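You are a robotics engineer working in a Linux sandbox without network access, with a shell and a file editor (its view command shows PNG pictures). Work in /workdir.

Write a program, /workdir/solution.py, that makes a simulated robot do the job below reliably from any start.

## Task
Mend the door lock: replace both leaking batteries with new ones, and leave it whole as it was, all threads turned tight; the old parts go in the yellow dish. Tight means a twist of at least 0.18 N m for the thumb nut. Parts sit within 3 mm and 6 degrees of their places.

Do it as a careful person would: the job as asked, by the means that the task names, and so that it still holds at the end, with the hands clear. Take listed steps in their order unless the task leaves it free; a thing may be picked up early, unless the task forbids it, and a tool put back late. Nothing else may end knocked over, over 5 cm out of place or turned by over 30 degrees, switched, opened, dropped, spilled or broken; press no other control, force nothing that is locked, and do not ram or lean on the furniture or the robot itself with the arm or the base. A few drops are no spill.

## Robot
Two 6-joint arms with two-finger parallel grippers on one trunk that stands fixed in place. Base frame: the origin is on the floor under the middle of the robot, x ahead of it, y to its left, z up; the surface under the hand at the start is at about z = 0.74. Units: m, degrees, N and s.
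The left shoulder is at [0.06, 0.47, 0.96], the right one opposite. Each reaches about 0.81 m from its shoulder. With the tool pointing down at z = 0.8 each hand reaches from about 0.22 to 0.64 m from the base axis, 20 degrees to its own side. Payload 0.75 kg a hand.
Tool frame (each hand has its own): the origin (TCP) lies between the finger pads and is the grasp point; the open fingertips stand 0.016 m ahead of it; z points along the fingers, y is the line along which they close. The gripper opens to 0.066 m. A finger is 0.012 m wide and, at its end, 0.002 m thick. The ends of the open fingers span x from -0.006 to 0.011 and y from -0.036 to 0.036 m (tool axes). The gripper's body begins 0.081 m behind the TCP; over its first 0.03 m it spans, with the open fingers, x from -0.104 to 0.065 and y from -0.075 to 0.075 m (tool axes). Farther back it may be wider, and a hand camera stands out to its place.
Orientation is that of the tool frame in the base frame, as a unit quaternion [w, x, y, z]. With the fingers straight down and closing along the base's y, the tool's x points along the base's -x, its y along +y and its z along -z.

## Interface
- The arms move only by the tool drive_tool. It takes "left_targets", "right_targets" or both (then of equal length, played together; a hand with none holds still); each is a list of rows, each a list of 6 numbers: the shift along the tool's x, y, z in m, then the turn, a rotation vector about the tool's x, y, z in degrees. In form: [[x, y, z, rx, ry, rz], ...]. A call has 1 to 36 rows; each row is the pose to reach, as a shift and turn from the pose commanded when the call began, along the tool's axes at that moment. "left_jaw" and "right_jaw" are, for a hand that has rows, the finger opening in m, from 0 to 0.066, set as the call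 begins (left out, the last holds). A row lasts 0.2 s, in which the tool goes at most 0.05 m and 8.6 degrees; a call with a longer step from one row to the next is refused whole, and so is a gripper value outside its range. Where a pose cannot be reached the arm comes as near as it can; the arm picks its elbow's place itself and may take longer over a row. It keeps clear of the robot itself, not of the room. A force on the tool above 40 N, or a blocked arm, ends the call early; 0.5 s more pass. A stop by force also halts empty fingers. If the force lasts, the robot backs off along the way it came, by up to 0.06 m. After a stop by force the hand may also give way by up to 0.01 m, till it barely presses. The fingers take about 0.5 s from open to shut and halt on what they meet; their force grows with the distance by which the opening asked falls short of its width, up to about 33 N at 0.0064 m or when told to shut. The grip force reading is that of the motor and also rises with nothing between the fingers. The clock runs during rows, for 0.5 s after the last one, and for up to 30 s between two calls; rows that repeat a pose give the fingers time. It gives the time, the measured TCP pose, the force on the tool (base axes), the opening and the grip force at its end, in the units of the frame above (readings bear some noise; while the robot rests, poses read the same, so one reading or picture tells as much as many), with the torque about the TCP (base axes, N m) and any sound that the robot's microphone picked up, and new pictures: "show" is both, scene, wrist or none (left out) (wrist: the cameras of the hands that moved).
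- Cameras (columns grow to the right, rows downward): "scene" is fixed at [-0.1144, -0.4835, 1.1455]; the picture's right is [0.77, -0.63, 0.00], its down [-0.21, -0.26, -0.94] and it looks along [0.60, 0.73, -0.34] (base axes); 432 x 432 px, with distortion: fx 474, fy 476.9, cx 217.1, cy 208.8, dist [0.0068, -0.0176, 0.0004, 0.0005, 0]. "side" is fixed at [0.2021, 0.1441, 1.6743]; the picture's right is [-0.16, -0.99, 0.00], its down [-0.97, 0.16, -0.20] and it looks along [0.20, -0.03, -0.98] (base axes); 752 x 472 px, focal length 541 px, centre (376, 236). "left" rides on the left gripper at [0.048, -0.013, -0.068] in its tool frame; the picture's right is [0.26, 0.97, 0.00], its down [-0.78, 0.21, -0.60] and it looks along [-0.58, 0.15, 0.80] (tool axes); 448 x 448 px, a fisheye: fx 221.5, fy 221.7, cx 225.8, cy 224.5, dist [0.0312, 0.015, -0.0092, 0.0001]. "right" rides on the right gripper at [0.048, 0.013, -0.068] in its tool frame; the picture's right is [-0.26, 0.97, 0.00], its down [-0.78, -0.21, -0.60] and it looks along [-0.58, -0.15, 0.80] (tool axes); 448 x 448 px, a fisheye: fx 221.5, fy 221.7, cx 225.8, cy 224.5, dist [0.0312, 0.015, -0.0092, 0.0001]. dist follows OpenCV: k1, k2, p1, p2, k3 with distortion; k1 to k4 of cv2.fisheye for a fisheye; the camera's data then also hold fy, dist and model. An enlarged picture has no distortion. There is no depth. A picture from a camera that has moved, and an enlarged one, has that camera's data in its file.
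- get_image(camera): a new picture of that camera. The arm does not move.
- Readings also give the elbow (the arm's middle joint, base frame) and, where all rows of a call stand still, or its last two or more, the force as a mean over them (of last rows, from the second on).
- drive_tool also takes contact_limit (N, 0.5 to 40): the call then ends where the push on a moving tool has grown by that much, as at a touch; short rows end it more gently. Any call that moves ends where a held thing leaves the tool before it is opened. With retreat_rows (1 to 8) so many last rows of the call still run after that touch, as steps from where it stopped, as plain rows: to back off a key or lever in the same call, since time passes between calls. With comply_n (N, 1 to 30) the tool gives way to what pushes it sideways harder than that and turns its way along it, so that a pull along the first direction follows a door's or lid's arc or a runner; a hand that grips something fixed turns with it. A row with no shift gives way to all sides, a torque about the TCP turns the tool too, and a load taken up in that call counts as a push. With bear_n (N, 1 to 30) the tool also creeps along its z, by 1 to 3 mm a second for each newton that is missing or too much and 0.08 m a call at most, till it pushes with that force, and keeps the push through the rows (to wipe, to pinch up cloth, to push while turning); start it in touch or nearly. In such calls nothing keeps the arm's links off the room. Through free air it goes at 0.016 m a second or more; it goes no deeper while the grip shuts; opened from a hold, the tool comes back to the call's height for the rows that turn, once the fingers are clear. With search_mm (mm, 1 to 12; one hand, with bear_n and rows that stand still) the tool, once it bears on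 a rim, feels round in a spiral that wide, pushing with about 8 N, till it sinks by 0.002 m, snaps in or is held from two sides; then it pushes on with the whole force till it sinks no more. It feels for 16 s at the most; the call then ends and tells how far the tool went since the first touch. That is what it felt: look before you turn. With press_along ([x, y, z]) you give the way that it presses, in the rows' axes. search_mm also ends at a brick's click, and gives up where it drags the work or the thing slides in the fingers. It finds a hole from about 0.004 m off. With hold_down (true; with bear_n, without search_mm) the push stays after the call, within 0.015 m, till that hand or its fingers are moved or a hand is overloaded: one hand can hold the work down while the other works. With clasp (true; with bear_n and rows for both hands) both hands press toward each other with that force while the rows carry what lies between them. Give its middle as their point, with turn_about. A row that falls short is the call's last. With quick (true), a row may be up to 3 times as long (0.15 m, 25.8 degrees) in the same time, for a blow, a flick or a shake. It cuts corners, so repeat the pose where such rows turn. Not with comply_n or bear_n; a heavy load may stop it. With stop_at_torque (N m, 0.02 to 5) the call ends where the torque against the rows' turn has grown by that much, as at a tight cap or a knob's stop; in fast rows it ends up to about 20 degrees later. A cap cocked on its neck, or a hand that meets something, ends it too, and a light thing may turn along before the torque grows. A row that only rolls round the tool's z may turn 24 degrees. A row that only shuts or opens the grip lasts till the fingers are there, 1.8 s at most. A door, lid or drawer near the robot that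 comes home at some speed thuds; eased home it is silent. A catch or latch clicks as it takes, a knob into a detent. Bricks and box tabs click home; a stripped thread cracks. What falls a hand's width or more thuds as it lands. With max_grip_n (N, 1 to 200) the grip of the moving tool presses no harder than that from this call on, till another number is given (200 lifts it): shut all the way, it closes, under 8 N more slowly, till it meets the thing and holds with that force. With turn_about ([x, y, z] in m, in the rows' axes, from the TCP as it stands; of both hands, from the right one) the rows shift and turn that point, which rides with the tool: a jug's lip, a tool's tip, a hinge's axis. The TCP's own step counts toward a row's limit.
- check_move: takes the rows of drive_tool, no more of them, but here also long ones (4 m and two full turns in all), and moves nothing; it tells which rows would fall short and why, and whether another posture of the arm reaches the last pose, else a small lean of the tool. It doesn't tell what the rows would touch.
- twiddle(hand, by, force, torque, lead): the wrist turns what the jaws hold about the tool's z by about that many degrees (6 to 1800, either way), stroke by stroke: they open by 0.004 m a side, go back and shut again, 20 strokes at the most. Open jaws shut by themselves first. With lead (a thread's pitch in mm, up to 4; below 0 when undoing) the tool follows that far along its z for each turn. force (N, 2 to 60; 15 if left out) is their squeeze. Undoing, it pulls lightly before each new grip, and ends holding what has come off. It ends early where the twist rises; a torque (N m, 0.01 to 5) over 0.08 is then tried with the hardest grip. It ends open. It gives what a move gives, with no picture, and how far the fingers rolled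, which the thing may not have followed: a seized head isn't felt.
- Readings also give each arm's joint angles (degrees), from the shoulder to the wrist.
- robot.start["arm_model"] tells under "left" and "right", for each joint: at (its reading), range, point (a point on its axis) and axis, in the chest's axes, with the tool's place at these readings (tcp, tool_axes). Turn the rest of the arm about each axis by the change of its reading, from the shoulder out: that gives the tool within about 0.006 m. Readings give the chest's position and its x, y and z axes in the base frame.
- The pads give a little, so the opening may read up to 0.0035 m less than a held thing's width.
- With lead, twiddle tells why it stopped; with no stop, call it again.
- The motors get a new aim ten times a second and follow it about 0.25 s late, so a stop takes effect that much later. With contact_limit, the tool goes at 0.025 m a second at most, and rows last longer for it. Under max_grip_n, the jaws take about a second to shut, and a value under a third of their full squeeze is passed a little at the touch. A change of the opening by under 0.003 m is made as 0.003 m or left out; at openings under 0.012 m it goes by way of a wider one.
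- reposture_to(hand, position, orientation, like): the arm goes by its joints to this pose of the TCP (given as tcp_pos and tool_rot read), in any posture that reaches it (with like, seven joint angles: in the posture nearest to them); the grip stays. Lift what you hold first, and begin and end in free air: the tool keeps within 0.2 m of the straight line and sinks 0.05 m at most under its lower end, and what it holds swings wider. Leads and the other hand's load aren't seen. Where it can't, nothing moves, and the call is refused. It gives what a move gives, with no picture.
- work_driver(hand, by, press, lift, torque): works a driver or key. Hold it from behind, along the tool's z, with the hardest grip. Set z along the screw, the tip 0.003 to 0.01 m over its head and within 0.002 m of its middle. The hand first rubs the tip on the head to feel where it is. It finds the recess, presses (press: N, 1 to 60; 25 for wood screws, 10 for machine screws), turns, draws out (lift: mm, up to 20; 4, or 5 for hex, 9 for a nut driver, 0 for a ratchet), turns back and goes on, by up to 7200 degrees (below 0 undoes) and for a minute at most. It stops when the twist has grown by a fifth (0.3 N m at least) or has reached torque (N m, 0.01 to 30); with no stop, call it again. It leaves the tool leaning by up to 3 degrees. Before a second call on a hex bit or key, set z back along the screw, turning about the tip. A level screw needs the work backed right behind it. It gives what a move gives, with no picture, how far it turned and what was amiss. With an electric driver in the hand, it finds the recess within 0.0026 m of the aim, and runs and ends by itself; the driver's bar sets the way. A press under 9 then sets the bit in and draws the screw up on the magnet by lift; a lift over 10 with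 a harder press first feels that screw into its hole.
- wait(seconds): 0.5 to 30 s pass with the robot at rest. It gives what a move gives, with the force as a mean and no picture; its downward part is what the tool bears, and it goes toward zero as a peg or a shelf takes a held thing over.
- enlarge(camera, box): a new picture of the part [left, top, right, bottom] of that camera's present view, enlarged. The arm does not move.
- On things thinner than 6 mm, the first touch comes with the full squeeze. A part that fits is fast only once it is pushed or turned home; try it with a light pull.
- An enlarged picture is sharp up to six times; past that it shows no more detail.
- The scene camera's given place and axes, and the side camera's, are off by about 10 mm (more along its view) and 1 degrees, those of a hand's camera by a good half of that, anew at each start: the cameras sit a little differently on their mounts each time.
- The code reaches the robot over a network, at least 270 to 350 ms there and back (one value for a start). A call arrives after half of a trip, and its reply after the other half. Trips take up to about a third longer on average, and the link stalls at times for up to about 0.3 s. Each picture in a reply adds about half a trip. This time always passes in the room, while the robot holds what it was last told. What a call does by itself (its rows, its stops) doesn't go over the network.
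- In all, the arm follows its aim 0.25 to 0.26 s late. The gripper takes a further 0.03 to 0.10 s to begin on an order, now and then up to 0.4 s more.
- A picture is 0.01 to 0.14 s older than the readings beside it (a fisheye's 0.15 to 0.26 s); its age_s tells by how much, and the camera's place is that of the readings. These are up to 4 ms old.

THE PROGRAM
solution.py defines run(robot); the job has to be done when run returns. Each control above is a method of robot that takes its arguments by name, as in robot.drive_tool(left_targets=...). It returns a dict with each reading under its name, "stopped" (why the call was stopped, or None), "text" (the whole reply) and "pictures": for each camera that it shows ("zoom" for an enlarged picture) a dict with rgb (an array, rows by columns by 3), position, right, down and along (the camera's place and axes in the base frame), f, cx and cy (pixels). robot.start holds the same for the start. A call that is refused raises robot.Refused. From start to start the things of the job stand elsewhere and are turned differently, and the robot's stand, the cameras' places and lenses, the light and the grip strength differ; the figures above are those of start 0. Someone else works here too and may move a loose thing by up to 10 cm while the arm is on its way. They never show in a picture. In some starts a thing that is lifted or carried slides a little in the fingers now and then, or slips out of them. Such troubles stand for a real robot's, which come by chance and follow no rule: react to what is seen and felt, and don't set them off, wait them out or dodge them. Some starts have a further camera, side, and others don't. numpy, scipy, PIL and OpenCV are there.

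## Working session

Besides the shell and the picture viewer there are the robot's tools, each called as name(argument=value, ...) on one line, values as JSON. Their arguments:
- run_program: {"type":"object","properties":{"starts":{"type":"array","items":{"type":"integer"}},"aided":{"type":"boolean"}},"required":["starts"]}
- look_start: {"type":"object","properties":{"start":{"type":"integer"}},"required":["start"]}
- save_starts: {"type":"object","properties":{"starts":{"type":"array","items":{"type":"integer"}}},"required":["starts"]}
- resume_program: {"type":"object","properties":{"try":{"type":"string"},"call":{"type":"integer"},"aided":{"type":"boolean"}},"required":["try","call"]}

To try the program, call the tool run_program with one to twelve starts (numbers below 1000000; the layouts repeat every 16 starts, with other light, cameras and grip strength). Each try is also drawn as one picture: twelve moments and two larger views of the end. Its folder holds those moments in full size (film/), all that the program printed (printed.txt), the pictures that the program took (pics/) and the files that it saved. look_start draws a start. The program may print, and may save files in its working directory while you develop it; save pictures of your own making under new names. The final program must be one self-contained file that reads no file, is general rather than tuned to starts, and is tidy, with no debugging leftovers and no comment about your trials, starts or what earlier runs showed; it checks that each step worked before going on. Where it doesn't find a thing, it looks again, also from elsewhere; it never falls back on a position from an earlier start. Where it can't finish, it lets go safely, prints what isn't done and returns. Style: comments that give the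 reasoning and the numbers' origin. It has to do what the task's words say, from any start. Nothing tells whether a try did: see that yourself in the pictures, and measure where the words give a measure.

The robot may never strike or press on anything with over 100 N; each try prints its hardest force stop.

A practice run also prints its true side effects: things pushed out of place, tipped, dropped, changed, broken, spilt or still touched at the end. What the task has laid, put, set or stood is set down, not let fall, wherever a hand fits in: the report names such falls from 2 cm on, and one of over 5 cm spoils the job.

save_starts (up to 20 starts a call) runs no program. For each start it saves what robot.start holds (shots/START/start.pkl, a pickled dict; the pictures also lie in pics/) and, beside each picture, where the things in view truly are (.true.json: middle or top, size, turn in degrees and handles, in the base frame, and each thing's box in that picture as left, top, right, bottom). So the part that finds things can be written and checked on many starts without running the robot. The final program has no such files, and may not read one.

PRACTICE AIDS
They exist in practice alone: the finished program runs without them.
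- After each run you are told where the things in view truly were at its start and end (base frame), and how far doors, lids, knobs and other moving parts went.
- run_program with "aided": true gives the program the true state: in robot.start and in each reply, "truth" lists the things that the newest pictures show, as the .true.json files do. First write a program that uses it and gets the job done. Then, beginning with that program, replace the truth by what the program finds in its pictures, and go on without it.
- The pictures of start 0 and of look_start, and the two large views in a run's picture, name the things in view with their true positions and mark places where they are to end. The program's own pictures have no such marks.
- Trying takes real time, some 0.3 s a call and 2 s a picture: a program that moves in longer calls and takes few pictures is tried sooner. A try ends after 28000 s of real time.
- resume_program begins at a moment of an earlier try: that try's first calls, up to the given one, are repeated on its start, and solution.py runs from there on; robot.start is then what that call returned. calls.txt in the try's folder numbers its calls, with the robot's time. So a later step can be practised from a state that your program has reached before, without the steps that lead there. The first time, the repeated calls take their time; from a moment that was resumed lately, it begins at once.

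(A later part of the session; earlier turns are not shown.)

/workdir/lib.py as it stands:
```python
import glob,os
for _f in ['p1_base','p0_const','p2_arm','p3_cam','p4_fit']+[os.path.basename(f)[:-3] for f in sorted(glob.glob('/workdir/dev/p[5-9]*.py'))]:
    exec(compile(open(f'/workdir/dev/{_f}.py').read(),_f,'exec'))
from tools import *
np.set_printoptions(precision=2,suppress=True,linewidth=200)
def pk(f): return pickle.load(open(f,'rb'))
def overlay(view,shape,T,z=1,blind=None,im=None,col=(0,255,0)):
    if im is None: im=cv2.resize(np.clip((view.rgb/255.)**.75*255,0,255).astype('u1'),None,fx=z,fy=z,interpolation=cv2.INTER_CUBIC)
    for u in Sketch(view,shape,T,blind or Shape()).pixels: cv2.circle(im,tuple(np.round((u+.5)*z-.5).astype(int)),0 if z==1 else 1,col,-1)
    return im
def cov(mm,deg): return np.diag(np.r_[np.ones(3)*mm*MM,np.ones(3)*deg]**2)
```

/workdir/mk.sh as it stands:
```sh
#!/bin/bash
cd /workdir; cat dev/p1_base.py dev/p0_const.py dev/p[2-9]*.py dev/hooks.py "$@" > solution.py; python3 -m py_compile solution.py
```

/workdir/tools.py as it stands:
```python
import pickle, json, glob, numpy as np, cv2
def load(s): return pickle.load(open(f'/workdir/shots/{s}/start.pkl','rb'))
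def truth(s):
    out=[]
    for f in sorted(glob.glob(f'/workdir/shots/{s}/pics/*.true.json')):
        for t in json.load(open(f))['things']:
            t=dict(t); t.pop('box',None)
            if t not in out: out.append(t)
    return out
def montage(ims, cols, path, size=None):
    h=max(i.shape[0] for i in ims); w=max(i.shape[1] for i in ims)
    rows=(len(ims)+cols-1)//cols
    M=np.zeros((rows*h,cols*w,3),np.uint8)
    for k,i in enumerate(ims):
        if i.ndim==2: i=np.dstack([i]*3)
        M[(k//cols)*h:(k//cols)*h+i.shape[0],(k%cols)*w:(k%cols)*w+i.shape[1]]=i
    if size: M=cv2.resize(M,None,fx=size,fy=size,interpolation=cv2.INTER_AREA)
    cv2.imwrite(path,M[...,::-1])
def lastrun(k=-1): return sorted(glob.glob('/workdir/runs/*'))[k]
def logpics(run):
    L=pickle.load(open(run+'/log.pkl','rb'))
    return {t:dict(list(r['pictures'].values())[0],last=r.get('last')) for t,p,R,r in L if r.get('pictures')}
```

View /workdir/m.png

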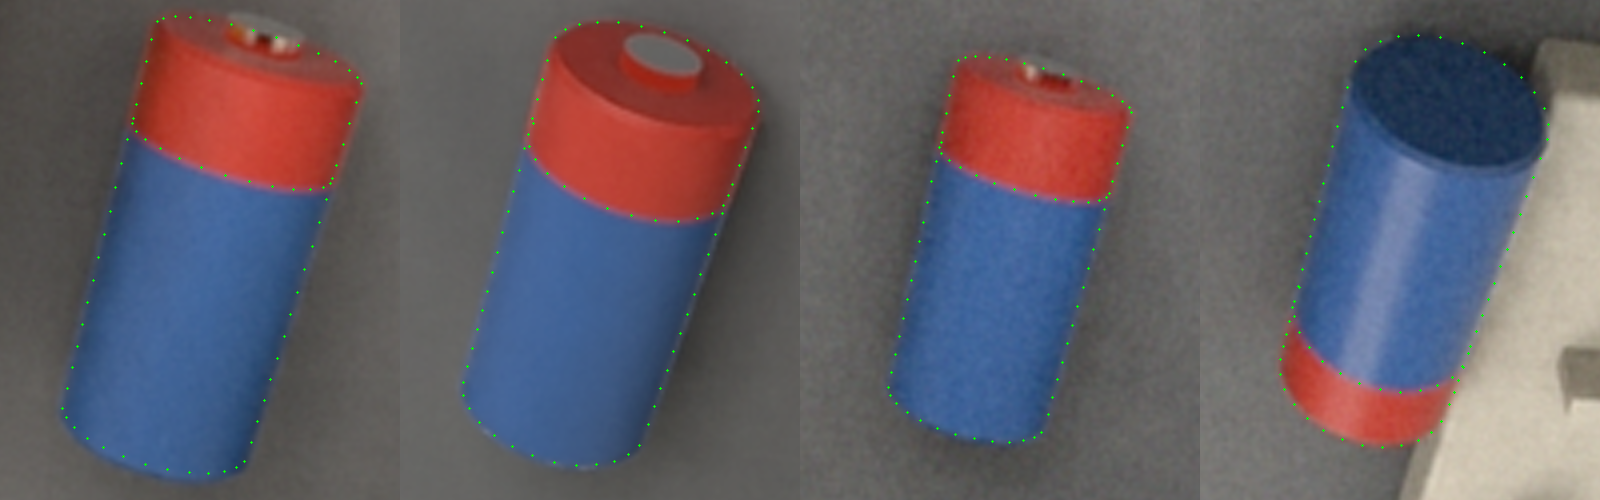

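```bash
cd /workdir; ls; ls dev; wc -l dev/p*.py dev/hooks.py dev/lib.py dev/off.py; cat dev/mk.sh; cat dev/p1_base.py dev/p0_const.py dev/p2_arm.py
```

```text
__pycache__
a1.py
a10.py
a11.py
a12.py
a13.py
a14.py
a15.py
a2.py
a3.py
a4.py
a5.py
a6.py
a7.py
a8.py
a9.py
cal1.pkl
dev
fing.pkl
fing2.pkl
lib.py
m.png
m2.png
m_scene.png
mk.sh
off.py
pics
runs
shots
show.py
solution.py
start0
tools.py
base0.py
e1.py
e2.py
e3.py
e4.py
e5.py
e6.py
e7.py
e_ctl.py
e_id.py
hooks.py
kin.py
p0_const.py
p1_base.py
p2_arm.py
p3_cam.py
p4_fit.py
p5_shapes.py
p6_scene.py
p7_plan.py
vis0.py
x_fit.py
x_roll.py
    4 dev/p0_const.py
   92 dev/p1_base.py
  136 dev/p2_arm.py
   39 dev/p3_cam.py
  217 dev/p4_fit.py
   60 dev/p5_shapes.py
  113 dev/p6_scene.py
   59 dev/p7_plan.py
   65 dev/hooks.py
  785 total
from collections import namedtuple

import cv2
import numpy as np
from scipy.linalg import block_diag
from scipy.spatial.transform import Rotation
from scipy.ndimage import gaussian_filter1d

inv = np.linalg.inv
norm = np.linalg.norm
MM = 0.001
X, Y, Z = np.eye(3)


def rot(degrees):
    return Rotation.from_rotvec(np.radians(degrees)).as_matrix()


def rotvec(R):
    return np.degrees(Rotation.from_matrix(R[:3, :3]).as_rotvec())


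def pose(R=None, p=(0, 0, 0)):
    T = np.eye(4)
    if R is not None:
        T[:3, :3] = R[:3, :3]
    T[:3, 3] = p
    return T


def shift(x=0.0, y=0.0, z=0.0):
    return pose(None, (x, y, z))


def spin(degrees):
    return pose(rot([0, 0, degrees]))


def apply(T, points):
    return np.asarray(points, float) @ T[:3, :3].T + T[:3, 3]


def unit(v):
    v = np.asarray(v, float)
    return v / np.maximum(norm(v, axis=-1, keepdims=True), 1e-12)


def heading(v):
    return np.degrees(np.arctan2(v[1], v[0]))


def wrap(degrees, period=360):
    return (degrees + period / 2) % period - period / 2


def blend(A, B, t):
    return pose(A[:3, :3] @ rot(t * rotvec(A[:3, :3].T @ B[:3, :3])), A[:3, 3] + t * (B[:3, 3] - A[:3, 3]))


DOWN = pose(np.diag([-1.0, 1.0, -1.0]))
JOINTS = [0, 1, 3, 4, 5, 6]


class Chain:
    def __init__(self, start, side):
        model, chest = start["arm_model"][side], np.array(start["chest position"])
        self.at = np.array(model["at"])[JOINTS]
        self.limits = np.array(model["range"])[JOINTS]
        self.points = np.array(model["point"])[JOINTS] + chest
        self.axes = unit(np.array(model["axis"])[JOINTS])
        axes = Rotation.from_matrix(np.array(model["tool_axes"]).T).as_matrix()
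        self.tool = pose(axes, np.array(model["tcp"]) + chest)

    def forward(self, q):
        turns = rot(self.axes * (q - self.at)[:, None])
        T, axes, points = np.eye(4), np.zeros((6, 3)), np.zeros((6, 3))
        for i in range(6):
            axes[i], points[i] = T[:3, :3] @ self.axes[i], apply(T, self.points[i])
            T = T @ pose(turns[i], self.points[i] - turns[i] @ self.points[i])
        T = T @ self.tool
        return T, np.vstack([np.radians(np.cross(axes, T[:3, 3] - points)).T, axes.T])

    def solve(self, T, q):
        q = np.array(q, float)
        for _ in range(40):
            now, J = self.forward(q)
            miss = np.r_[T[:3, 3] - now[:3, 3], rotvec(T[:3, :3] @ now[:3, :3].T)]
            if norm(miss[:3]) < 1e-6 and norm(miss[3:]) < 1e-3:
                return q
            step = np.linalg.lstsq(J, miss, rcond=None)[0]
            q += step * min(1.0, 20 / np.abs(step).max())
        return None
MOUNT_PLACE = {"left": (0.0475, -0.0128, -0.0678), "right": (0.0475, 0.0128, -0.0678)}
MOUNT_AXES = {side: Rotation.from_matrix([[0.256 * s, -0.7757, -0.5769], [0.9667, 0.2054 * s, 0.1527 * s],
                                          [0.0, -0.5967, 0.8024]]).as_matrix()
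              for side, s in (("left", 1), ("right", -1))}


class Trouble(Exception):
    pass


class Arm:
    HALF_PLAY = np.array([0.18, 1.1, 0.45, 0.14, 0.2, 0.18])

    def __init__(self, robot, side):
        self.robot, self.side = robot, side
        self.chain = Chain(robot.start, side)
        self.offsets = np.zeros(6)
        self.mount = pose(MOUNT_AXES[side], MOUNT_PLACE[side])
        self.take(robot.start)
        self.aim = self.q.copy()
        self.band = np.c_[np.zeros(6), self.HALF_PLAY]
        self.doubt = np.array([np.diag([h ** 2, (0.2 * h) ** 2]) for h in self.HALF_PLAY])

    def take(self, reply):
        w, x, y, z = reply[self.side + "_tool_rot"]
        T = pose(Rotation.from_quat([x, y, z, w]).as_matrix(), reply[self.side + "_tcp_pos"])
        q = np.array(reply[self.side + "_joint angles"])[JOINTS]
        now, J = self.chain.forward(q)
        miss = np.r_[T[:3, 3] - now[:3, 3], rotvec(T[:3, :3] @ now[:3, :3].T)]
        weight = 1 / np.array([5e-5] * 3 + [0.04] * 3)
        self.q = q + np.linalg.lstsq(np.vstack([J * weight[:, None], np.eye(6) / 0.03]),
                                     np.r_[miss * weight, np.zeros(6)], rcond=None)[0]
        self.read = self.chain.forward(self.q)[0]
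        self.width = reply[self.side + "_gripper_width"]
        self.force = np.array(reply[self.side + "_contact_force"])
        self.reply = reply

    @property
    def tool(self):
        return self.chain.forward(self.q + self.offsets)[0]

    @property
    def camera(self):
        return self.tool @ self.mount

    def joints_for(self, T):
        reach = T[:3, 3] - self.chain.points[1]
        seed = np.array([-heading(reach), 25, 85, 0, 65, 0])
        seed[5] = -wrap(heading((inv(self.chain.forward(seed)[0]) @ T)[:2, 0]))
        q = self.chain.solve(T, seed)
        if q is None:
            return None
        q -= self.offsets
        q[5] = wrap(q[5])
        low, high = self.chain.limits.T
        return q if (q > low + 4).all() and (q < high - 4).all() else None

    def resync(self):
        self.aim = self.q + self.band[:, 0]
        self.doubt[:, 0, 0] += self.HALF_PLAY ** 2

    def send(self, aims, jaw=None, **options):
        back = inv(self.chain.forward(self.aim)[0])
        steps = [back @ self.chain.forward(a)[0] for a in aims]
        options[self.side + "_targets"] = [np.r_[D[:3, 3], rotvec(D)].tolist() for D in steps]
        if jaw is not None:
            options[self.side + "_jaw"] = float(jaw)
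        self.take(self.robot.drive_tool(**options))
        self.aim = aims[-1]
        if self.reply["stopped"]:
            self.resync()
        return not self.reply["stopped"]

    def follow(self, path, jaw=None, free=True, **options):
        centre, half = self.band.T
        start, way, aims = self.q, np.zeros(6), []
        for before, after in zip([start] + path[:-1], path):
            way = np.where(np.abs(after - before) > 0.02, np.sign(after - before), way)
            if not aims:
                aims.append(before + centre + way * half)
            aims.append(after + centre + way * half)
        edge = aims[-1]
        aims += [edge] + [path[-1] + centre] * free
        for i in range(0, len(aims), 36):
            if not self.send(aims[i:i + 36], jaw, **options):
                return False
        if free:
            for j in np.flatnonzero(way):
                P, h = self.doubt[j], np.array([1.0, way[j]])
                P += np.diag([0.03, 0.01]) ** 2 * (1 + norm((self.q - start)[:3]) ** 2) * self.HALF_PLAY[j] ** 2 + np.diag([0.04 ** 2, 0])
                gain = P @ h / (h @ P @ h + 0.1 ** 2)
                self.band[j] += gain * (path[-1][j] - self.q[j])
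                P -= np.outer(gain, h @ P)
            self.band[:, 1] = np.clip(self.band[:, 1], 0.4 * self.HALF_PLAY, 1.7 * self.HALF_PLAY)
        return True

    def line(self, T, step=0.03):
        goal = self.joints_for(T)
        if goal is None:
            raise Trouble("a pose is out of the %s arm's reach" % self.side)
        here, turn = self.tool[:3, 3], np.abs(goal - self.q)
        n = int(np.ceil(max(1, norm(T[:3, 3] - here) / step, (turn[0] + turn[3] + turn[5] + turn[4]) / 7)))
        path = []
        for t in np.arange(1, n + 1) / n:
            q = self.q + self.offsets + t * (goal - self.q)
            straight = self.chain.solve(pose(self.chain.forward(q)[0], here + t * (T[:3, 3] - here)), q)
            path.append((q if straight is None else straight) - self.offsets)
        return path

    def move(self, T, step=0.03, **options):
        return self.follow(self.line(T, step), **options)

    def settle(self, T, within=0.5 * MM, tries=5):
        for _ in range(tries):
            miss = T[:3, 3] - self.tool[:3, 3]
            turn = norm(rotvec(inv(self.tool) @ T))
            if norm(miss[:2]) < within and abs(miss[2]) < 2 * within and turn < 0.8:
                return True
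            if norm(miss[:2]) < 2.5 * MM and abs(miss[2]) < 2 * within and turn < 0.8:
                J = self.chain.forward(self.q)[1]
                wrist = np.zeros(6)
                wrist[3:5] = np.linalg.solve(J[:2, 3:5], miss[:2])
                self.follow([self.q + wrist])
            else:
                self.move(T)
        return False

    def jaws(self, opening, **options):
        self.send([self.aim] * 4, opening, **options)

    def roll(self, to, jaw=None, rate=22, **options):
        n = max(1, int(np.ceil(abs(to - self.aim[5]) / rate)))
        options[self.side + "_targets"] = [[0, 0, 0, 0, 0, (self.aim[5] - to) * (i + 1) / n] for i in range(n)]
        if jaw is not None:
            options[self.side + "_jaw"] = float(jaw)
        self.take(self.robot.drive_tool(**options))
        self.aim = np.r_[self.aim[:5], to]
        if self.reply["stopped"]:
            self.resync()
        return not self.reply["stopped"]wc: dev/lib.py: No such file or directory
wc: dev/off.py: No such file or directory
cat: dev/mk.sh: No such file or directory
```

```bash
cd /workdir; cat dev/p3_cam.py dev/p4_fit.py
```

```text
class View:
    def __init__(self, picture):
        self.rgb = picture["rgb"]
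        self.image = self.rgb.astype(np.float32)
        self.soft = cv2.GaussianBlur(self.image, (0, 0), 1.5)
        self.grain = max(0.15, 1.5 * np.median(np.abs(cv2.Sobel(cv2.blur(self.image @ LIGHT, (3, 3)), -1, 1, 0) / 8)))
        self.focal = np.array([picture["f"], picture.get("fy", picture["f"])])
        self.centre = np.array([picture["cx"], picture["cy"]])
        self.fisheye = picture["dist"] if picture.get("model") == "fisheye" else None

    def project(self, P):
        if self.fisheye is None:
            return P[..., :2] / np.maximum(P[..., 2:], 1e-4) * self.focal + self.centre
        r = np.maximum(np.hypot(P[..., 0], P[..., 1]), 1e-9)
        t = np.arctan2(r, P[..., 2])
        bent = t * np.polyval([*self.fisheye[::-1], 1], t * t)
        return P[..., :2] * (bent / r)[..., None] * self.focal + self.centre

    def ray(self, pixels):
        m = (np.asarray(pixels, float) - self.centre) / self.focal
        if self.fisheye is None:
            return unit(np.concatenate([m, np.ones_like(m[..., :1])], -1))
        t = bent = np.maximum(norm(m, axis=-1), 1e-9)
        for _ in range(8):
            t = bent / np.polyval([*self.fisheye[::-1], 1], t * t)
        return np.concatenate([m * (np.sin(t) / bent)[..., None], np.cos(t)[..., None]], -1)

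    def shows(self, P, margin=4):
        pixels = self.project(P)
        inside = (pixels > margin) & (pixels < np.array(self.rgb.shape[1::-1]) - 1 - margin)
        return inside.all(-1) & (P[..., 2] > 0.01)

    def sample(self, pixels, image=None):
        flat = pixels.reshape(len(pixels), -1, 2).astype(np.float32)
        colours = cv2.remap(self.image if image is None else image, flat, None, cv2.INTER_LINEAR,
                            borderMode=cv2.BORDER_REPLICATE)
        return colours.reshape(*pixels.shape[:-1], -1)


ANY = np.zeros(3)
LIGHT = np.array([0.58, 0.58, 0.58])
WARM = np.array([0.7, 0.3, -1.0])
RED = np.array([1.0, -0.65, -0.35])
BLUE = np.array([-0.8, -0.2, 1.0])
ORANGE = np.array([1.0, -0.2, -0.8])


def edge_rows(points, tangents, inward, tone, weight):
    ones = np.ones((len(points), 1))
    return np.c_[points, unit(tangents) * ones, unit(inward) * ones, tone * ones, weight * ones, 0 * ones]


def carry(T, rows):
    return np.c_[apply(T, rows[:, :3]), rows[:, 3:6] @ T[:3, :3].T, rows[:, 6:9] @ T[:3, :3].T, rows[:, 9:]]


def line_rows(a, b, inward, tone, weight, step=2 * MM):
    a, b = np.array(a, float), np.array(b, float)
    n = max(2, int(round(norm(b - a) / step)))
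    t = (np.arange(n)[:, None] + 0.75) / (n + 0.5)
    return edge_rows(a + t * (b - a), b - a, inward, tone, weight)


def ring_rows(centre, radius, tone, weight, n=None):
    n = n or max(14, int(radius / (0.3 * MM)))
    t = np.arange(n) * 2 * np.pi / n
    out = np.c_[np.cos(t), np.sin(t), 0 * t]
    return edge_rows(centre + radius * out, np.cross(Z, out), -out, tone, weight)


class Solid:
    def __init__(self, place, planes, half=None, round_=False, tone=None, weight=1.0):
        self.place, self.planes, self.half, self.round, self.tone, self.weight = place, planes, half, round_, tone, weight

    def moved(self, T, edges):
        return Solid(T @ self.place, self.planes, self.half, self.round, self.tone if edges else None, self.weight)

    def heights(self, points):
        return apply(inv(self.place), points) @ self.planes[:, :3].T - self.planes[:, 3]

    def hides(self, points, eye, grow):
        a, b = self.heights(points) - grow, self.heights(eye) - grow
        t = a / np.where(a == b, 1e-12, a - b)
        return np.where(a >= b, t, 0).max(1).clip(min=0) < np.where(a < b, t, 1).min(1).clip(max=1)

    def outline(self, eye):
        eye, half, rows = apply(inv(self.place), eye), self.half, []
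        faces = lambda point, normal: ((eye - point) * normal).sum(-1) > 0
        if self.round:
            for end in (-Z, Z):
                rim = ring_rows(half[2] * end, half[0], self.tone, self.weight)
                rim = rim[faces(rim[:, :3], -rim[:, 6:9]) != faces(rim[:, :3], end)]
                rim[:, 6:9] = unit(rim[:, 6:9] - end)
                rows.append(rim)
            if norm(eye[:2]) > half[0]:
                for side in (-1, 1):
                    out = rot([0, 0, heading(eye) + side * np.degrees(np.arccos(half[0] / norm(eye[:2])))]) @ X
                    rows.append(line_rows(half * (out - Z), half * (out + Z), -out, self.tone, self.weight))
        else:
            for along, u, v in ((X, Y, Z), (Y, Z, X), (Z, X, Y)):
                for a, b in ((u, v), (u, -v), (-u, v), (-u, -v)):
                    if faces(half * a, a) != faces(half * b, b):
                        rows.append(line_rows(half * (a + b - along), half * (a + b + along), -a - b,
                                              self.tone, self.weight))
        return carry(self.place, np.vstack(rows))


class Shape:
    def __init__(self):
        self.rows, self.solids = [np.zeros((0, 14))], []

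    def line(self, a, b, inward, tone=ANY, weight=1.0, step=2 * MM):
        self.rows.append(line_rows(a, b, inward, tone, weight, step))
        return self

    def ring(self, centre, radius, tone=ANY, weight=1.0, slack=0.0):
        self.rows.append(ring_rows(np.array(centre), radius, tone, weight))
        self.rows[-1][:, 13] = slack
        return self

    def frame(self, centre, half_x, half_y, tone=ANY, weight=1.0, corner=0.0, step=2 * MM):
        for along, across, a, b in ((X, Y, half_x, half_y), (Y, X, half_y, half_x)):
            for s in (-1, 1):
                middle = centre + s * b * across
                self.line(middle - (a - corner) * along, middle + (a - corner) * along, -s * across, tone, weight, step)
        return self

    def box(self, centre, half, tone=None, weight=1.0):
        planes = np.c_[np.r_[np.eye(3), -np.eye(3)], np.tile(half, 2)]
        self.solids.append(Solid(shift(*centre), planes, np.array(half), False, tone, weight))
        return self

    def post(self, x, y, foot, top, radius, tone=None, weight=1.0):
        t, half = np.arange(24) * np.pi / 12, np.array([radius, radius, (top - foot) / 2])
        planes = np.r_[np.c_[np.cos(t), np.sin(t), 0 * t, np.full(24, 0.995 * radius)], [[*Z, half[2]], [*-Z, half[2]]]]
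        self.solids.append(Solid(shift(x, y, (foot + top) / 2), planes, half, True, tone, weight))
        return self

    def wedge(self, *faces):
        planes = np.array([[*unit(normal), unit(normal) @ point] for point, normal in faces])
        self.solids.append(Solid(np.eye(4), planes))
        return self

    def clearance(self, points):
        return np.min([solid.heights(points).max(1) for solid in self.solids], axis=0)

    def add(self, other, place=np.eye(4), edges=True):
        self.rows += [carry(place, rows) for rows in other.rows if edges]
        self.solids += [solid.moved(place, edges) for solid in other.solids]
        return self

    def hides(self, points, eye, grow):
        hidden = np.zeros(len(points), bool)
        for solid in self.solids:
            hidden |= solid.hides(points, eye, grow)
        return hidden

    def edges(self, eye):
        rows = np.vstack(self.rows + [s.outline(eye) for s in self.solids if s.tone is not None])
        return rows[~self.hides(rows[:, :3], eye, -0.2 * MM)]


def nudge(T, x):
    return T @ pose(rot(x[3:]), x[:3])


def gap(A, B):
    D = inv(A) @ B
    return np.r_[D[:3, 3], rotvec(D)]


class Sketch:
    def __init__(self, view, shape, T, blind):
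        e = shape.edges(inv(T)[:3, 3])
        P = apply(T, e[:, :3])
        e = e[view.shows(P) & ~blind.hides(P, np.zeros(3), 0.7 * MM)]
        self.pixels, self.weights = view.project(apply(T, e[:, :3])), e[:, 12]
        towards = lambda d: (view.project(apply(T, e[:, :3] + 1e-5 * d)) - self.pixels) / 1e-5
        normals = unit(towards(e[:, 3:6]))[:, ::-1] * [1, -1]
        self.normals = normals * np.where((towards(e[:, 6:9]) * normals).sum(1) < 0, -1, 1)[:, None]
        self.tones = e[:, 9:12]
        G = np.stack([towards(axis) for axis in np.eye(3)], 2)
        self.slack = e[:, 13] * norm(towards(e[:, 6:9]), axis=1)
        self.motion = np.concatenate([G, np.radians(np.cross(e[:, None, :3], G))], 2)


def toned(slopes, tones):
    return np.where(tones.any(-1), (slopes * tones).sum(-1), np.abs(slopes @ LIGHT))


def edge_candidates(view, sketch, reach):
    s = np.arange(-reach - 2, reach + 2.01, 0.5)
    across, along = sketch.normals[:, None, None], sketch.normals[:, None, None, ::-1] * [1, -1]
    grid = sketch.pixels[:, None, None] + s[:, None, None] * across + np.arange(-2, 3)[:, None] * along
    strips = view.sample(grid).mean(2)
    g = toned(2 * gaussian_filter1d(strips, 1.5, axis=1, order=1, mode="nearest"), sketch.tones[:, None])
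    left, mid, right = g[:, :-2], g[:, 1:-1], g[:, 2:]
    peaks = np.where((mid >= left) & (mid > right) & (mid > 0), mid, 0)
    best = np.argsort(-peaks, axis=1)[:, :6]
    pick = lambda a: np.take_along_axis(a, best, 1)
    offset = s[1:-1][best] + 0.25 * pick(left - right) / np.minimum(pick(left - 2 * mid + right), -1e-6)
    strength = pick(peaks)
    clear = strength ** 2 / (strength ** 2 + (3 * view.grain) ** 2)
    return np.clip(offset, -reach - 2, reach + 2), clear ** 2 * (strength / np.maximum(strength[:, :1], 1e-6)) ** 0.35


Fit = namedtuple("Fit", "place information share count")


def fit(view, shape, blind, guess, covariance, start, reaches=(8, 4, 2)):
    prior, T = block_diag(inv(covariance), 1 / 0.5 ** 2), start
    for reach in reaches:
        sketch = Sketch(view, shape, T, blind)
        if len(sketch.pixels) < 10:
            return Fit(guess, np.zeros((6, 6)), 0.0, 0)
        offsets, merit = edge_candidates(view, sketch, reach + int(sketch.slack.max()))
        J = np.c_[np.einsum("nij,ni->nj", sketch.motion, sketch.normals), sketch.tones.any(1)]
        x, away = np.zeros(7), np.r_[gap(guess, T), 0]
        for sigma in np.geomspace(reach / 2, max(0.5, reach / 5), 6):
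            miss, variance = offsets - (J @ x)[:, None], sigma ** 2 + sketch.slack ** 2
            belief = merit * np.exp(-0.5 * miss ** 2 / variance[:, None])
            belief *= (sketch.weights / (belief.sum(1) + 0.15) / (variance + 1))[:, None]
            H = J.T @ (J * belief.sum(1)[:, None])
            x += np.linalg.solve(H + prior, J.T @ (belief * miss).sum(1) - prior @ (away + x))
        T = nudge(T, x[:6])
    found = (merit * (np.abs(offsets - (J @ x)[:, None]) < 1.2 + sketch.slack[:, None])).max(1)
    information = H[:6, :6] - np.outer(H[:6, 6], H[6, :6]) / (H[6, 6] + prior[6, 6])
    return Fit(T, information, float(np.average(found, weights=sketch.weights)), len(found))


def search(view, shape, blind, guess, covariance, tries=4):
    sketch = Sketch(view, shape, guess, blind)
    if len(sketch.pixels) < 10:
        return Fit(guess, np.zeros((6, 6)), 0.0, 0)
    some = slice(None, None, len(sketch.pixels) // 160 + 1)
    random, root = np.random.default_rng(0), np.linalg.cholesky(covariance)
    x = 1.2 * random.normal(size=(2500, 6)) @ root.T
    for narrower in (0.3, 0.12, 0):
        moves = np.einsum("nij,kj->kni", sketch.motion[some], x)
        slopes = (view.sample(sketch.pixels[some] + moves + 3 * sketch.normals[some], view.soft)
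                  - view.sample(sketch.pixels[some] + moves - 3 * sketch.normals[some], view.soft))
        g = np.maximum(toned(slopes, sketch.tones[some]), 0)
        order = np.argsort(-(g / (g + 15)) @ sketch.weights[some])
        x, moves = x[order], moves[order]
        if narrower:
            x = np.vstack([x[:40], np.repeat(x[:40], 20, 0) + narrower * random.normal(size=(800, 6)) @ root.T])
    starts = [guess]
    while len(x) and len(starts) < tries:
        starts.append(nudge(guess, x[0]))
        other = np.sqrt(((moves - moves[0]) ** 2).sum(2).mean(1)) > 5
        x, moves = x[other], moves[other]
    fits = [fit(view, shape, blind, guess, covariance, T, (6, 4, 2)) for T in starts]
    strain = lambda f: gap(guess, f.place) @ np.linalg.solve(covariance, gap(guess, f.place))
    return max(fits, key=lambda f: f.share - 0.004 * strain(f))
```

```bash
cd /workdir; cat dev/p5_shapes.py dev/p6_scene.py
```

```text
TIP = 0.016
PAD = 3.2 * MM
STUD_X, BAY_X = 0.05, 0.019
PILLAR_TOP, STUD_TOP, COVER_TOP, CELL_SEAT = 0.021, 0.043, 0.034, 0.011
CELL_RADIUS, CELL_HALF = 8.5 * MM, 0.017
NUT_RADIUS, NUT_HEIGHT = 12.6 * MM, 0.014
PLATE_HEIGHT = 0.016
TABLE_Z, TRAY_Z = 0.74, 0.746


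def fingers(width):
    shape = Shape()
    for s in (-1, 1):
        front, back = np.array([8.13 * MM, s * width / 2, TIP]), np.array([-1.75 * MM, s * width / 2, TIP])
        outer = front + [0.23 * MM, s * 1.28 * MM, 0]
        shape.line(front, back, s * Y, -LIGHT, step=0.6 * MM)
        shape.line(back, back + 0.016 * np.array([-0.139, 0, -1]), X + s * Y, -LIGHT, step=1 * MM)
        shape.line(outer, outer + 0.022 * np.array([0.211, s * 0.406, -1]), -X - s * Y, -LIGHT, step=1 * MM)
        shape.wedge((front, Z), (front, -s * Y), (back, [-1, 0, 0.139]), (outer, [1, 0, 0.211]),
                    (outer, [0, s, 0.406]), (-0.08 * Z, -Z))
    return shape


def lock_shape():
    shape = Shape().frame(-0.057 * X, 0.135, 0.034, LIGHT, 0.7, 0.012, 3 * MM)
    shape.box((-0.057, 0, -PLATE_HEIGHT / 2), (0.135, 0.034, PLATE_HEIGHT / 2))
    shape.post(-0.15, 0, 0, 0.048, 0.014).box((-0.15, 0.048, 0.042), (0.011, 0.056, 0.006))
    for s in (-1, 1):
        plus = np.array([s * 32.5, 20.5, 0]) * MM
        for along in (X, -X, Y, -Y):
            for across in (np.cross(along, Z), np.cross(Z, along)):
                shape.line(plus + (1.6 * along + across) * MM, plus + (4.5 * along + across) * MM, -across, RED)
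        shape.post(s * STUD_X, 0, 0, PILLAR_TOP, 5.9 * MM, -LIGHT)
        shape.post(s * STUD_X, 0, PILLAR_TOP, STUD_TOP - 1.5 * MM, 2.5 * MM, ANY)
        shape.ring((s * STUD_X, 0, STUD_TOP), 1.45 * MM, LIGHT)
        shape.box((s * BAY_X, 0, 1.2 * MM), (6.4 * MM, 0.017, 1.2 * MM), -LIGHT)
        for end in (-1, 1):
            shape.box((s * BAY_X, end * 0.0192, 0.009), (0.006, 0.002, 0.009))
            for side in (-1, 1):
                shape.box((s * BAY_X + side * 10.4 * MM, end * 0.012, 6.5 * MM), (1.3 * MM, 2.8 * MM, 6.5 * MM), -LIGHT)
    return shape


def cell_shape(body):
    upright = Shape().post(0, 0, -CELL_HALF, 0.009, CELL_RADIUS, body, 2).post(0, 0, 0.009, CELL_HALF, CELL_RADIUS, RED, 2)
    return Shape().add(upright, pose(rot([0, 90, 0])))


LOCK = lock_shape()
NUT = Shape().post(0, 0, 0, NUT_HEIGHT - 0.7 * MM, NUT_RADIUS)
NUT.ring((NUT_HEIGHT - 0.6 * MM) * Z, NUT_RADIUS, WARM, 1.5, 0.35 * MM).ring((NUT_HEIGHT - 0.4 * MM) * Z, 3 * MM, -WARM, 1, 0.25 * MM)
COVER = Shape().frame(COVER_TOP * Z, 0.066, 0.029, corner=1.5 * MM).box(COVER_TOP / 2 * Z, (0.066, 0.029, COVER_TOP / 2))
STRAP = Shape().box(4.5 * MM * Z, (0.058, 0.008, 4.5 * MM), ORANGE)
for stud in (-STUD_X, STUD_X):
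    COVER.ring((stud, 0, COVER_TOP), 3.5 * MM, -LIGHT)
    STRAP.ring((stud, 0, 9 * MM), 3.6 * MM, -LIGHT, 0.5)
FRESH, LEAKING = cell_shape(BLUE), cell_shape(WARM)
DISH = Shape().box(0.0125 * Z, (0.06, 0.045, 0.0125), WARM)


def spread(xy, z, tilt, yaw):
    return np.array([xy * MM, xy * MM, z * MM, tilt, tilt, yaw])


class Thing:
    def __init__(self, name, shape):
        self.name, self.shape = name, shape
        self.place, self.holder = None, None

    @property
    def world(self):
        if isinstance(self.holder, Arm):
            return self.holder.tool @ self.place
        return self.place if self.holder is None else self.holder.world @ self.place


class Scene:
    def __init__(self, robot):
        self.robot = robot
        self.left, self.right = Arm(robot, "left"), Arm(robot, "right")
        self.slots, self.P, self.last_look = {}, np.zeros((0, 0)), {}
        for arm in (self.left, self.right):
            self.reset(arm, np.r_[1.0, 1.0, 1.0, 2.5, 2.5, 2.5, spread(6, 6, 0.5, 0.5)])

    @property
    def things(self):
        return [key for key in self.slots if isinstance(key, Thing) and key.place is not None]

    def reset(self, key, doubt):
        if key not in self.slots:
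            self.slots[key] = len(self.P) + np.arange(len(doubt))
            self.P = block_diag(self.P, np.eye(len(doubt)))
        self.P[self.slots[key]] = self.P[:, self.slots[key]] = 0
        self.loosen(key, doubt)

    def loosen(self, key, doubt):
        i = self.slots[key][:len(doubt)]
        self.P[i, i] += np.square(doubt)

    def put(self, thing, place, doubt, holder=None):
        thing.place, thing.holder = place, holder
        self.reset(thing, doubt)

    def relative(self, arm, thing, x):
        tool = arm.chain.forward(arm.q + arm.offsets + x[:6])[0]
        base = np.eye(4) if thing.holder is arm else inv(tool) @ thing.world @ inv(thing.place)
        return inv(nudge(arm.mount, x[6:12])) @ base @ nudge(thing.place, x[12:])

    def shapes(self, arm, thing):
        own, others = Shape().add(thing.shape), Shape()
        if thing.name != "fingers":
            others.add(fingers(arm.width), inv(arm.mount), False)
        for other in self.things:
            if other.holder is thing:
                own.add(other.shape, other.place, other.shape is NUT)
            elif other is not thing:
                others.add(other.shape, inv(arm.camera) @ other.world, False)
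        return own, others

    def measure(self, arm, view, thing, least=0.5):
        guess = self.relative(arm, thing, np.zeros(18))
        H = np.array([gap(guess, self.relative(arm, thing, 1e-5 * e)) / 1e-5 for e in np.eye(18)]).T
        i = np.r_[self.slots[arm], self.slots[thing]]
        scatter = spread(0.03, 0.03, 0.03, 0.03) if thing.holder is arm else spread(0.15, 0.3, 0.15, 0.07)
        S = H @ self.P[np.ix_(i, i)] @ H.T + np.diag(scatter ** 2)
        found = search(view, *self.shapes(arm, thing), guess, S)
        report(self, arm, view, thing, guess, found)
        if found.share < least:
            return False
        gain = self.P[:, i] @ H.T @ inv(S)
        x = gain @ gap(guess, found.place)
        self.P -= gain @ (S - inv(inv(S) + found.information)) @ gain.T
        self.P = (self.P + self.P.T) / 2
        for key, i in self.slots.items():
            if isinstance(key, Arm):
                key.offsets, key.mount = key.offsets + x[i[:6]], nudge(key.mount, x[i[6:]])
            elif key.place is not None:
                key.place = nudge(key.place, x[i])
        return True

    def picture(self, arm, points=None):
        moved = norm(arm.q[:3] - self.last_look.get(arm, arm.q)[:3])
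        self.loosen(arm, np.array([1, 1, 1, 3, 3, 3]) * (0.005 + 0.002 * moved))
        self.last_look[arm] = arm.q
        if points is None:
            reply = self.robot.get_image(camera=arm.side)
            return View(reply["pictures"][arm.side])
        lens = View(self.robot.start["pictures"][arm.side])
        pixels = lens.project(apply(inv(arm.camera), points))
        size = np.array(lens.rgb.shape[1::-1])
        half = np.clip(np.ptp(pixels, axis=0).max() / 2, 40, 135)
        middle = np.clip((pixels.min(0) + pixels.max(0)) / 2, half, size - 1 - half)
        box = [int(v) for v in np.r_[middle - half, middle + half]]
        return View(self.robot.enlarge(camera=arm.side, box=box)["pictures"]["zoom"])

    def find_mount(self, arm):
        tips = Thing("fingers", None)
        for opening in (0.05, 0.02):
            arm.jaws(opening)
            tips.shape = fingers(arm.width)
            self.put(tips, np.eye(4), spread(0.05, 0.05, 0.05, 0.05), arm)
            view = self.picture(arm, apply(arm.tool, corners((PAD, 0, TIP), (0.017, opening / 2 + 0.02, 0))))
            seen = self.measure(arm, view, tips, 0.7)
            tips.place = None
            if not seen:
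                return False
        return True


def corners(centre, half):
    return np.array(centre) + np.array(half) * [[x, y, z] for x in (-1, 1) for y in (-1, 1) for z in (-1, 1)]
```

```bash
cd /workdir; cat dev/p7_plan.py dev/hooks.py dev/e7.py dev/lib.py dev/off.py; ls runs
```

```text
def hue(rgb, name):
    r, g, b = np.moveaxis(rgb + 6.0, -1, 0)
    if name == "blue":
        return (b > 1.7 * r) & (b > 1.2 * g)
    if name == "red":
        return (r > 1.65 * g) & (b > 0.65 * g)
    if name == "orange":
        return (r > 1.55 * g) & (b < 0.65 * g)
    if name == "yellow":
        return (r > 0.93 * g) & (r < 1.7 * g) & (b < 0.6 * g)
    return (g > 1.02 * r - 4) & (g > 1.12 * b)


Blob = namedtuple("Blob", "centre area heading points")


class Plan:
    def __init__(self, shot, z, low, high, step):
        self.low, self.step, self.z = np.array(low), step, z
        xs, ys = np.arange(low[0], high[0], step), np.arange(low[1], high[1], step)
        self.points = np.stack(np.broadcast_arrays(xs[:, None], ys, z), -1)
        P = apply(inv(shot.camera), self.points)
        self.rgb = shot.view.sample(shot.view.project(P))
        self.steepness = -unit(self.points - shot.camera[:3, 3])[..., 2]
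        coarse = apply(shot.arm.mount, P[::3, ::3])
        hidden = fingers(shot.width).hides(coarse.reshape(-1, 3), shot.arm.mount[:3, 3], 2 * MM)
        hidden = hidden.reshape(coarse.shape[:2]).repeat(3, 0).repeat(3, 1)[:len(xs), :len(ys)]
        self.seen = shot.view.shows(P) & (unit(P)[..., 2] > 0.45) & (self.steepness > 0.55) & ~hidden

    def blobs(self, mask, least):
        count, labels = cv2.connectedComponents((mask & self.seen).astype(np.uint8))
        found = []
        for label in np.flatnonzero(np.bincount(labels.ravel())[1:] * self.step ** 2 > least) + 1:
            points = self.points[labels == label]
            axis = np.linalg.eigh(np.cov(points[:, :2].T))[1][:, 1]
            found.append(Blob(points.mean(0), len(points) * self.step ** 2, heading(axis), points))
        return found


class Shot:
    def __init__(self, arm, view):
        self.arm, self.view, self.q, self.width = arm, view, arm.q, arm.width

    @property
    def camera(self):
        return self.arm.chain.forward(self.q + self.arm.offsets)[0] @ self.arm.mount


def spot_cells(plan, body):
    caps, found = plan.points[hue(plan.rgb, "red") & plan.seen], []
    for blob in plan.blobs(hue(plan.rgb, body), 80e-6):
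        near = caps[norm(caps - blob.centre, axis=1) < 0.028]
        if blob.area > 900e-6 or len(near) * plan.step ** 2 < 15e-6:
            continue
        middle, cap = np.vstack([blob.points, near]).mean(0), near.mean(0)
        found.append(shift(*middle) @ spin(heading(cap - blob.centre)))
    return found


# ---- development hooks ----
import pickle, os, sys, time
np.set_printoptions(precision=2, suppress=True, linewidth=200)
OUT = open('log.txt', 'w')
def log(*a): print(*a, file=OUT, flush=True)
class Spy:
    def __init__(s, robot, n=0):
        s.robot = robot; s.start = robot.start; s.Refused = robot.Refused; s.n = n; s.truth = robot.start.get('truth')
    def __getattr__(s, name):
        def call(**kw):
            s.n += 1
            r = getattr(s.robot, name)(**kw)
            if r.get('truth'): s.truth = r['truth']
            extra = [l for l in r['text'].split('\n') if l and not l.startswith(('left', 'right', 'chest', 'time_s')) and name != 'enlarge']
            if name in('enlarge','get_image'): extra=[l for l in r['text'].split('\n') if 'heard' in l]; pickle.dump(list(r['pictures'].values())[0],open('raw_%04d.pkl'%s.n,'wb'))
            if extra or r.get('stopped'): log('   #%d %s:' % (s.n, name), r.get('stopped'), extra)
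            return r
        return call
import io
class _P(pickle.Pickler):
    def persistent_id(s,o):
        if isinstance(o,Spy): return ('spy',)
        if isinstance(o,type) and globals().get(o.__name__) is o and o.__module__==__name__: return ('name',o.__name__)
        if type(o).__name__=='Shape':
            for k in ('LOCK','NUT','COVER','STRAP','FRESH','LEAKING','DISH'):
                if globals()[k] is o: return ('name',k)
    def reducer_override(s,o):
        if type(o).__module__==__name__ and hasattr(o,'__dict__') and not isinstance(o,type): return (_new_object,(type(o),),o.__dict__)
        return NotImplemented
import copyreg
_new_object=copyreg._reconstructor
class _P(_P):
    def reducer_override(s,o):
        if type(o).__module__==__name__ and hasattr(o,'__dict__') and not isinstance(o,type): return (copyreg._reconstructor,(type(o),object,None),o.__dict__)
        return NotImplemented
def checkpoint(name, spy, obj):
    with open('ck_%s.pkl' % name, 'wb') as f: _P(f).dump((spy.n, spy.start, obj))
    log('CHECKPOINT', name, 'call', spy.n)
def restore(path, spy):
    class U(pickle.Unpickler):
        def persistent_load(s,p): return spy if p[0]=='spy' else globals()[p[1]]
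    spy.n, spy.start, obj = U(open(path,'rb')).load()
    return obj
def restore_old(path, spy, *objs):
    spy.n, spy.start, st = pickle.load(open(path, 'rb'))
    for o, d in zip(objs, st):
        o.__dict__.update(d); o.robot = spy
        o.chain = Chain.__new__(Chain); o.chain.__dict__.update(d['chain'])
_count=[0]
def report(scene, arm, view, thing, guess, found):
    n=scene.robot.n; _count[0]+=1; g=gap(guess,found.place)
    log('   see #%d %s %-10s share %.2f n %d moved %s %s' % (n, arm.side[0], thing.name, found.share, found.count, np.round(g[:3]*1000,1), np.round(g[3:],1)))
    im=np.clip((view.rgb/255.)**.75*255,0,255).astype('u1'); shape,b=scene.shapes(arm,thing)
    for u in Sketch(view,shape,found.place,b).pixels: cv2.circle(im,tuple(np.round(u).astype(int)),0,(0,255,0),-1)
    cv2.putText(im,'%.2f'%found.share,(4,30),0,.5,(255,255,255),1)
    cv2.imwrite('see_%04d_%s.jpg'%(n,thing.name.replace(' ','_')),im[...,::-1],[1,92])
def snap(arm, tag, box=None):
    r = arm.robot.get_image(camera=arm.side) if box is None else arm.robot.enlarge(camera=arm.side, box=box)
    p = r['pictures'][arm.side if box is None else 'zoom']
    pickle.dump(dict(p, read=arm.read, q=arm.q, mount=arm.mount, offsets=arm.offsets, tool=arm.tool, width=arm.width, truth=r.get('truth')), open('pic_%s.pkl' % tag, 'wb'))
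    return p
def state(arm, tag, T=None):
    log('%10s' % tag, '#%d t %.0f' % (arm.robot.n, arm.reply['time_s']), 'p', arm.tool[:3, 3] * 1000, '' if T is None else 'err %s rot %s' % ((arm.tool[:3, 3] - T[:3, 3]) * 1000, rotvec(arm.tool @ inv(T))), 'w %.1f' % (arm.width * 1000), 'F', arm.force, 'q6 %.0f' % arm.q[5])
def flat(x,y,z,yaw=0): return shift(x,y,z)@spin(yaw)@DOWN
def leaning(arm,T,deg):
    out=unit((T[:3,3]-arm.chain.points[1])*[1,1,0]); return pose(rot(deg*np.cross(out,Z))@T[:3,:3],T[:3,3])
def reach(arm,T,least=0):
    for d in range(least,36,5):
        G=leaning(arm,T,d); q=arm.joints_for(G)
        if q is not None and q[2]>30: return G,d
    return None,99
def run(robot):
    robot=Spy(robot); sc=Scene(robot); L,R=sc.left,sc.right; keep=[]
    def pic(arm,tag,pts=None):
        v=sc.picture(arm,pts); keep.append((tag,robot.n,arm.side,arm.q.copy(),arm.width,robot.truth)); return v
    T={t['name']:t for t in robot.start['truth'] if 'centre' in t}
    log(sc.find_mount(L),sc.find_mount(R))
    R.move(flat(.3,-.38,1.0),jaw=.066)
    lock=Thing('lock',LOCK); c=T['battery cover']; sc.put(lock,shift(*c['centre'][:2],.762)@spin(c['yaw']),spread(8,1.5,.1,3))
    sc.put(Thing('c',COVER),np.eye(4),spread(1,.1,.1,1),lock)
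    for x in(-.05,.05): sc.put(Thing('n',NUT),shift(x,0,.034),spread(.1,.1,.1,.1),lock)
    for tag,G in(('A',flat(.38,.28,1.0)),('B',flat(.36,.06,1.0)),('C',leaning(L,flat(.50,.14,1.0),15))):
        L.move(G,jaw=.066); sc.measure(L,pic(L,tag),lock,.4)
    for yaw in(60,-60,0):
        L.move(lock.place@shift(z=.11)@spin(yaw)@DOWN); sc.measure(L,pic(L,'lock',apply(lock.place,corners((0,0,.03),(.085,.045,0)))),lock,.4)
    cells=[]
    for t in robot.start['truth']+[t for k in keep for t in k[5]]:
        if t['name']=='fresh battery' and not any(norm(np.array(t['centre'])-c['centre'])<.03 for c in cells): cells.append(t)
    def closeups(arm):
        for t in cells:
            c=np.array(t['centre']); yaw=wrap(t['yaw']+90,180); G,d=reach(arm,flat(*c[:2],.85,yaw),15 if c[0]>.48 else 0)
            if d>25: continue
            G=shift(*c)@pose(G)@shift(z=-.085); 
            if arm.joints_for(G) is None: continue
            arm.move(shift(z=.05)@G); arm.move(G); pic(arm,'cell',corners(c,(.05,.05,0))); arm.move(shift(z=.05)@G)
    closeups(L); L.move(flat(.3,.45,1.0))
    for tag,G in(('D',flat(.36,-.14,1.0)),('E',leaning(R,flat(.50,-.08,1.0),15))):
        R.move(G); sc.measure(R,pic(R,tag),lock,.4)
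    d=T['yellow dish']; c=np.array(d['centre']); R.move(reach(R,flat(c[0]+.03,c[1],.89))[0]); pic(R,'dish',corners(c,(.08,.08,0)))
    closeups(R)
    pickle.dump((keep,robot.start,{a.side:(a.offsets,a.mount) for a in(L,R)},lock.place),open('keep.pkl','wb'))
    log(L.offsets,R.offsets)
002_start0
003_start0
004_start0
005_start0
006_start0
006_start5
006_start9
007_start0
008_start0
009_start0
010_start0
011_start0
011_start12
011_start21
011_start3
011_start6
011_start9
012_start0
013_start0
014_start0
015_start32
015_start33
015_start34
015_start35
015_start36
015_start37
015_start38
015_start39cat: dev/lib.py: No such file or directory
cat: dev/off.py: No such file or directory
```

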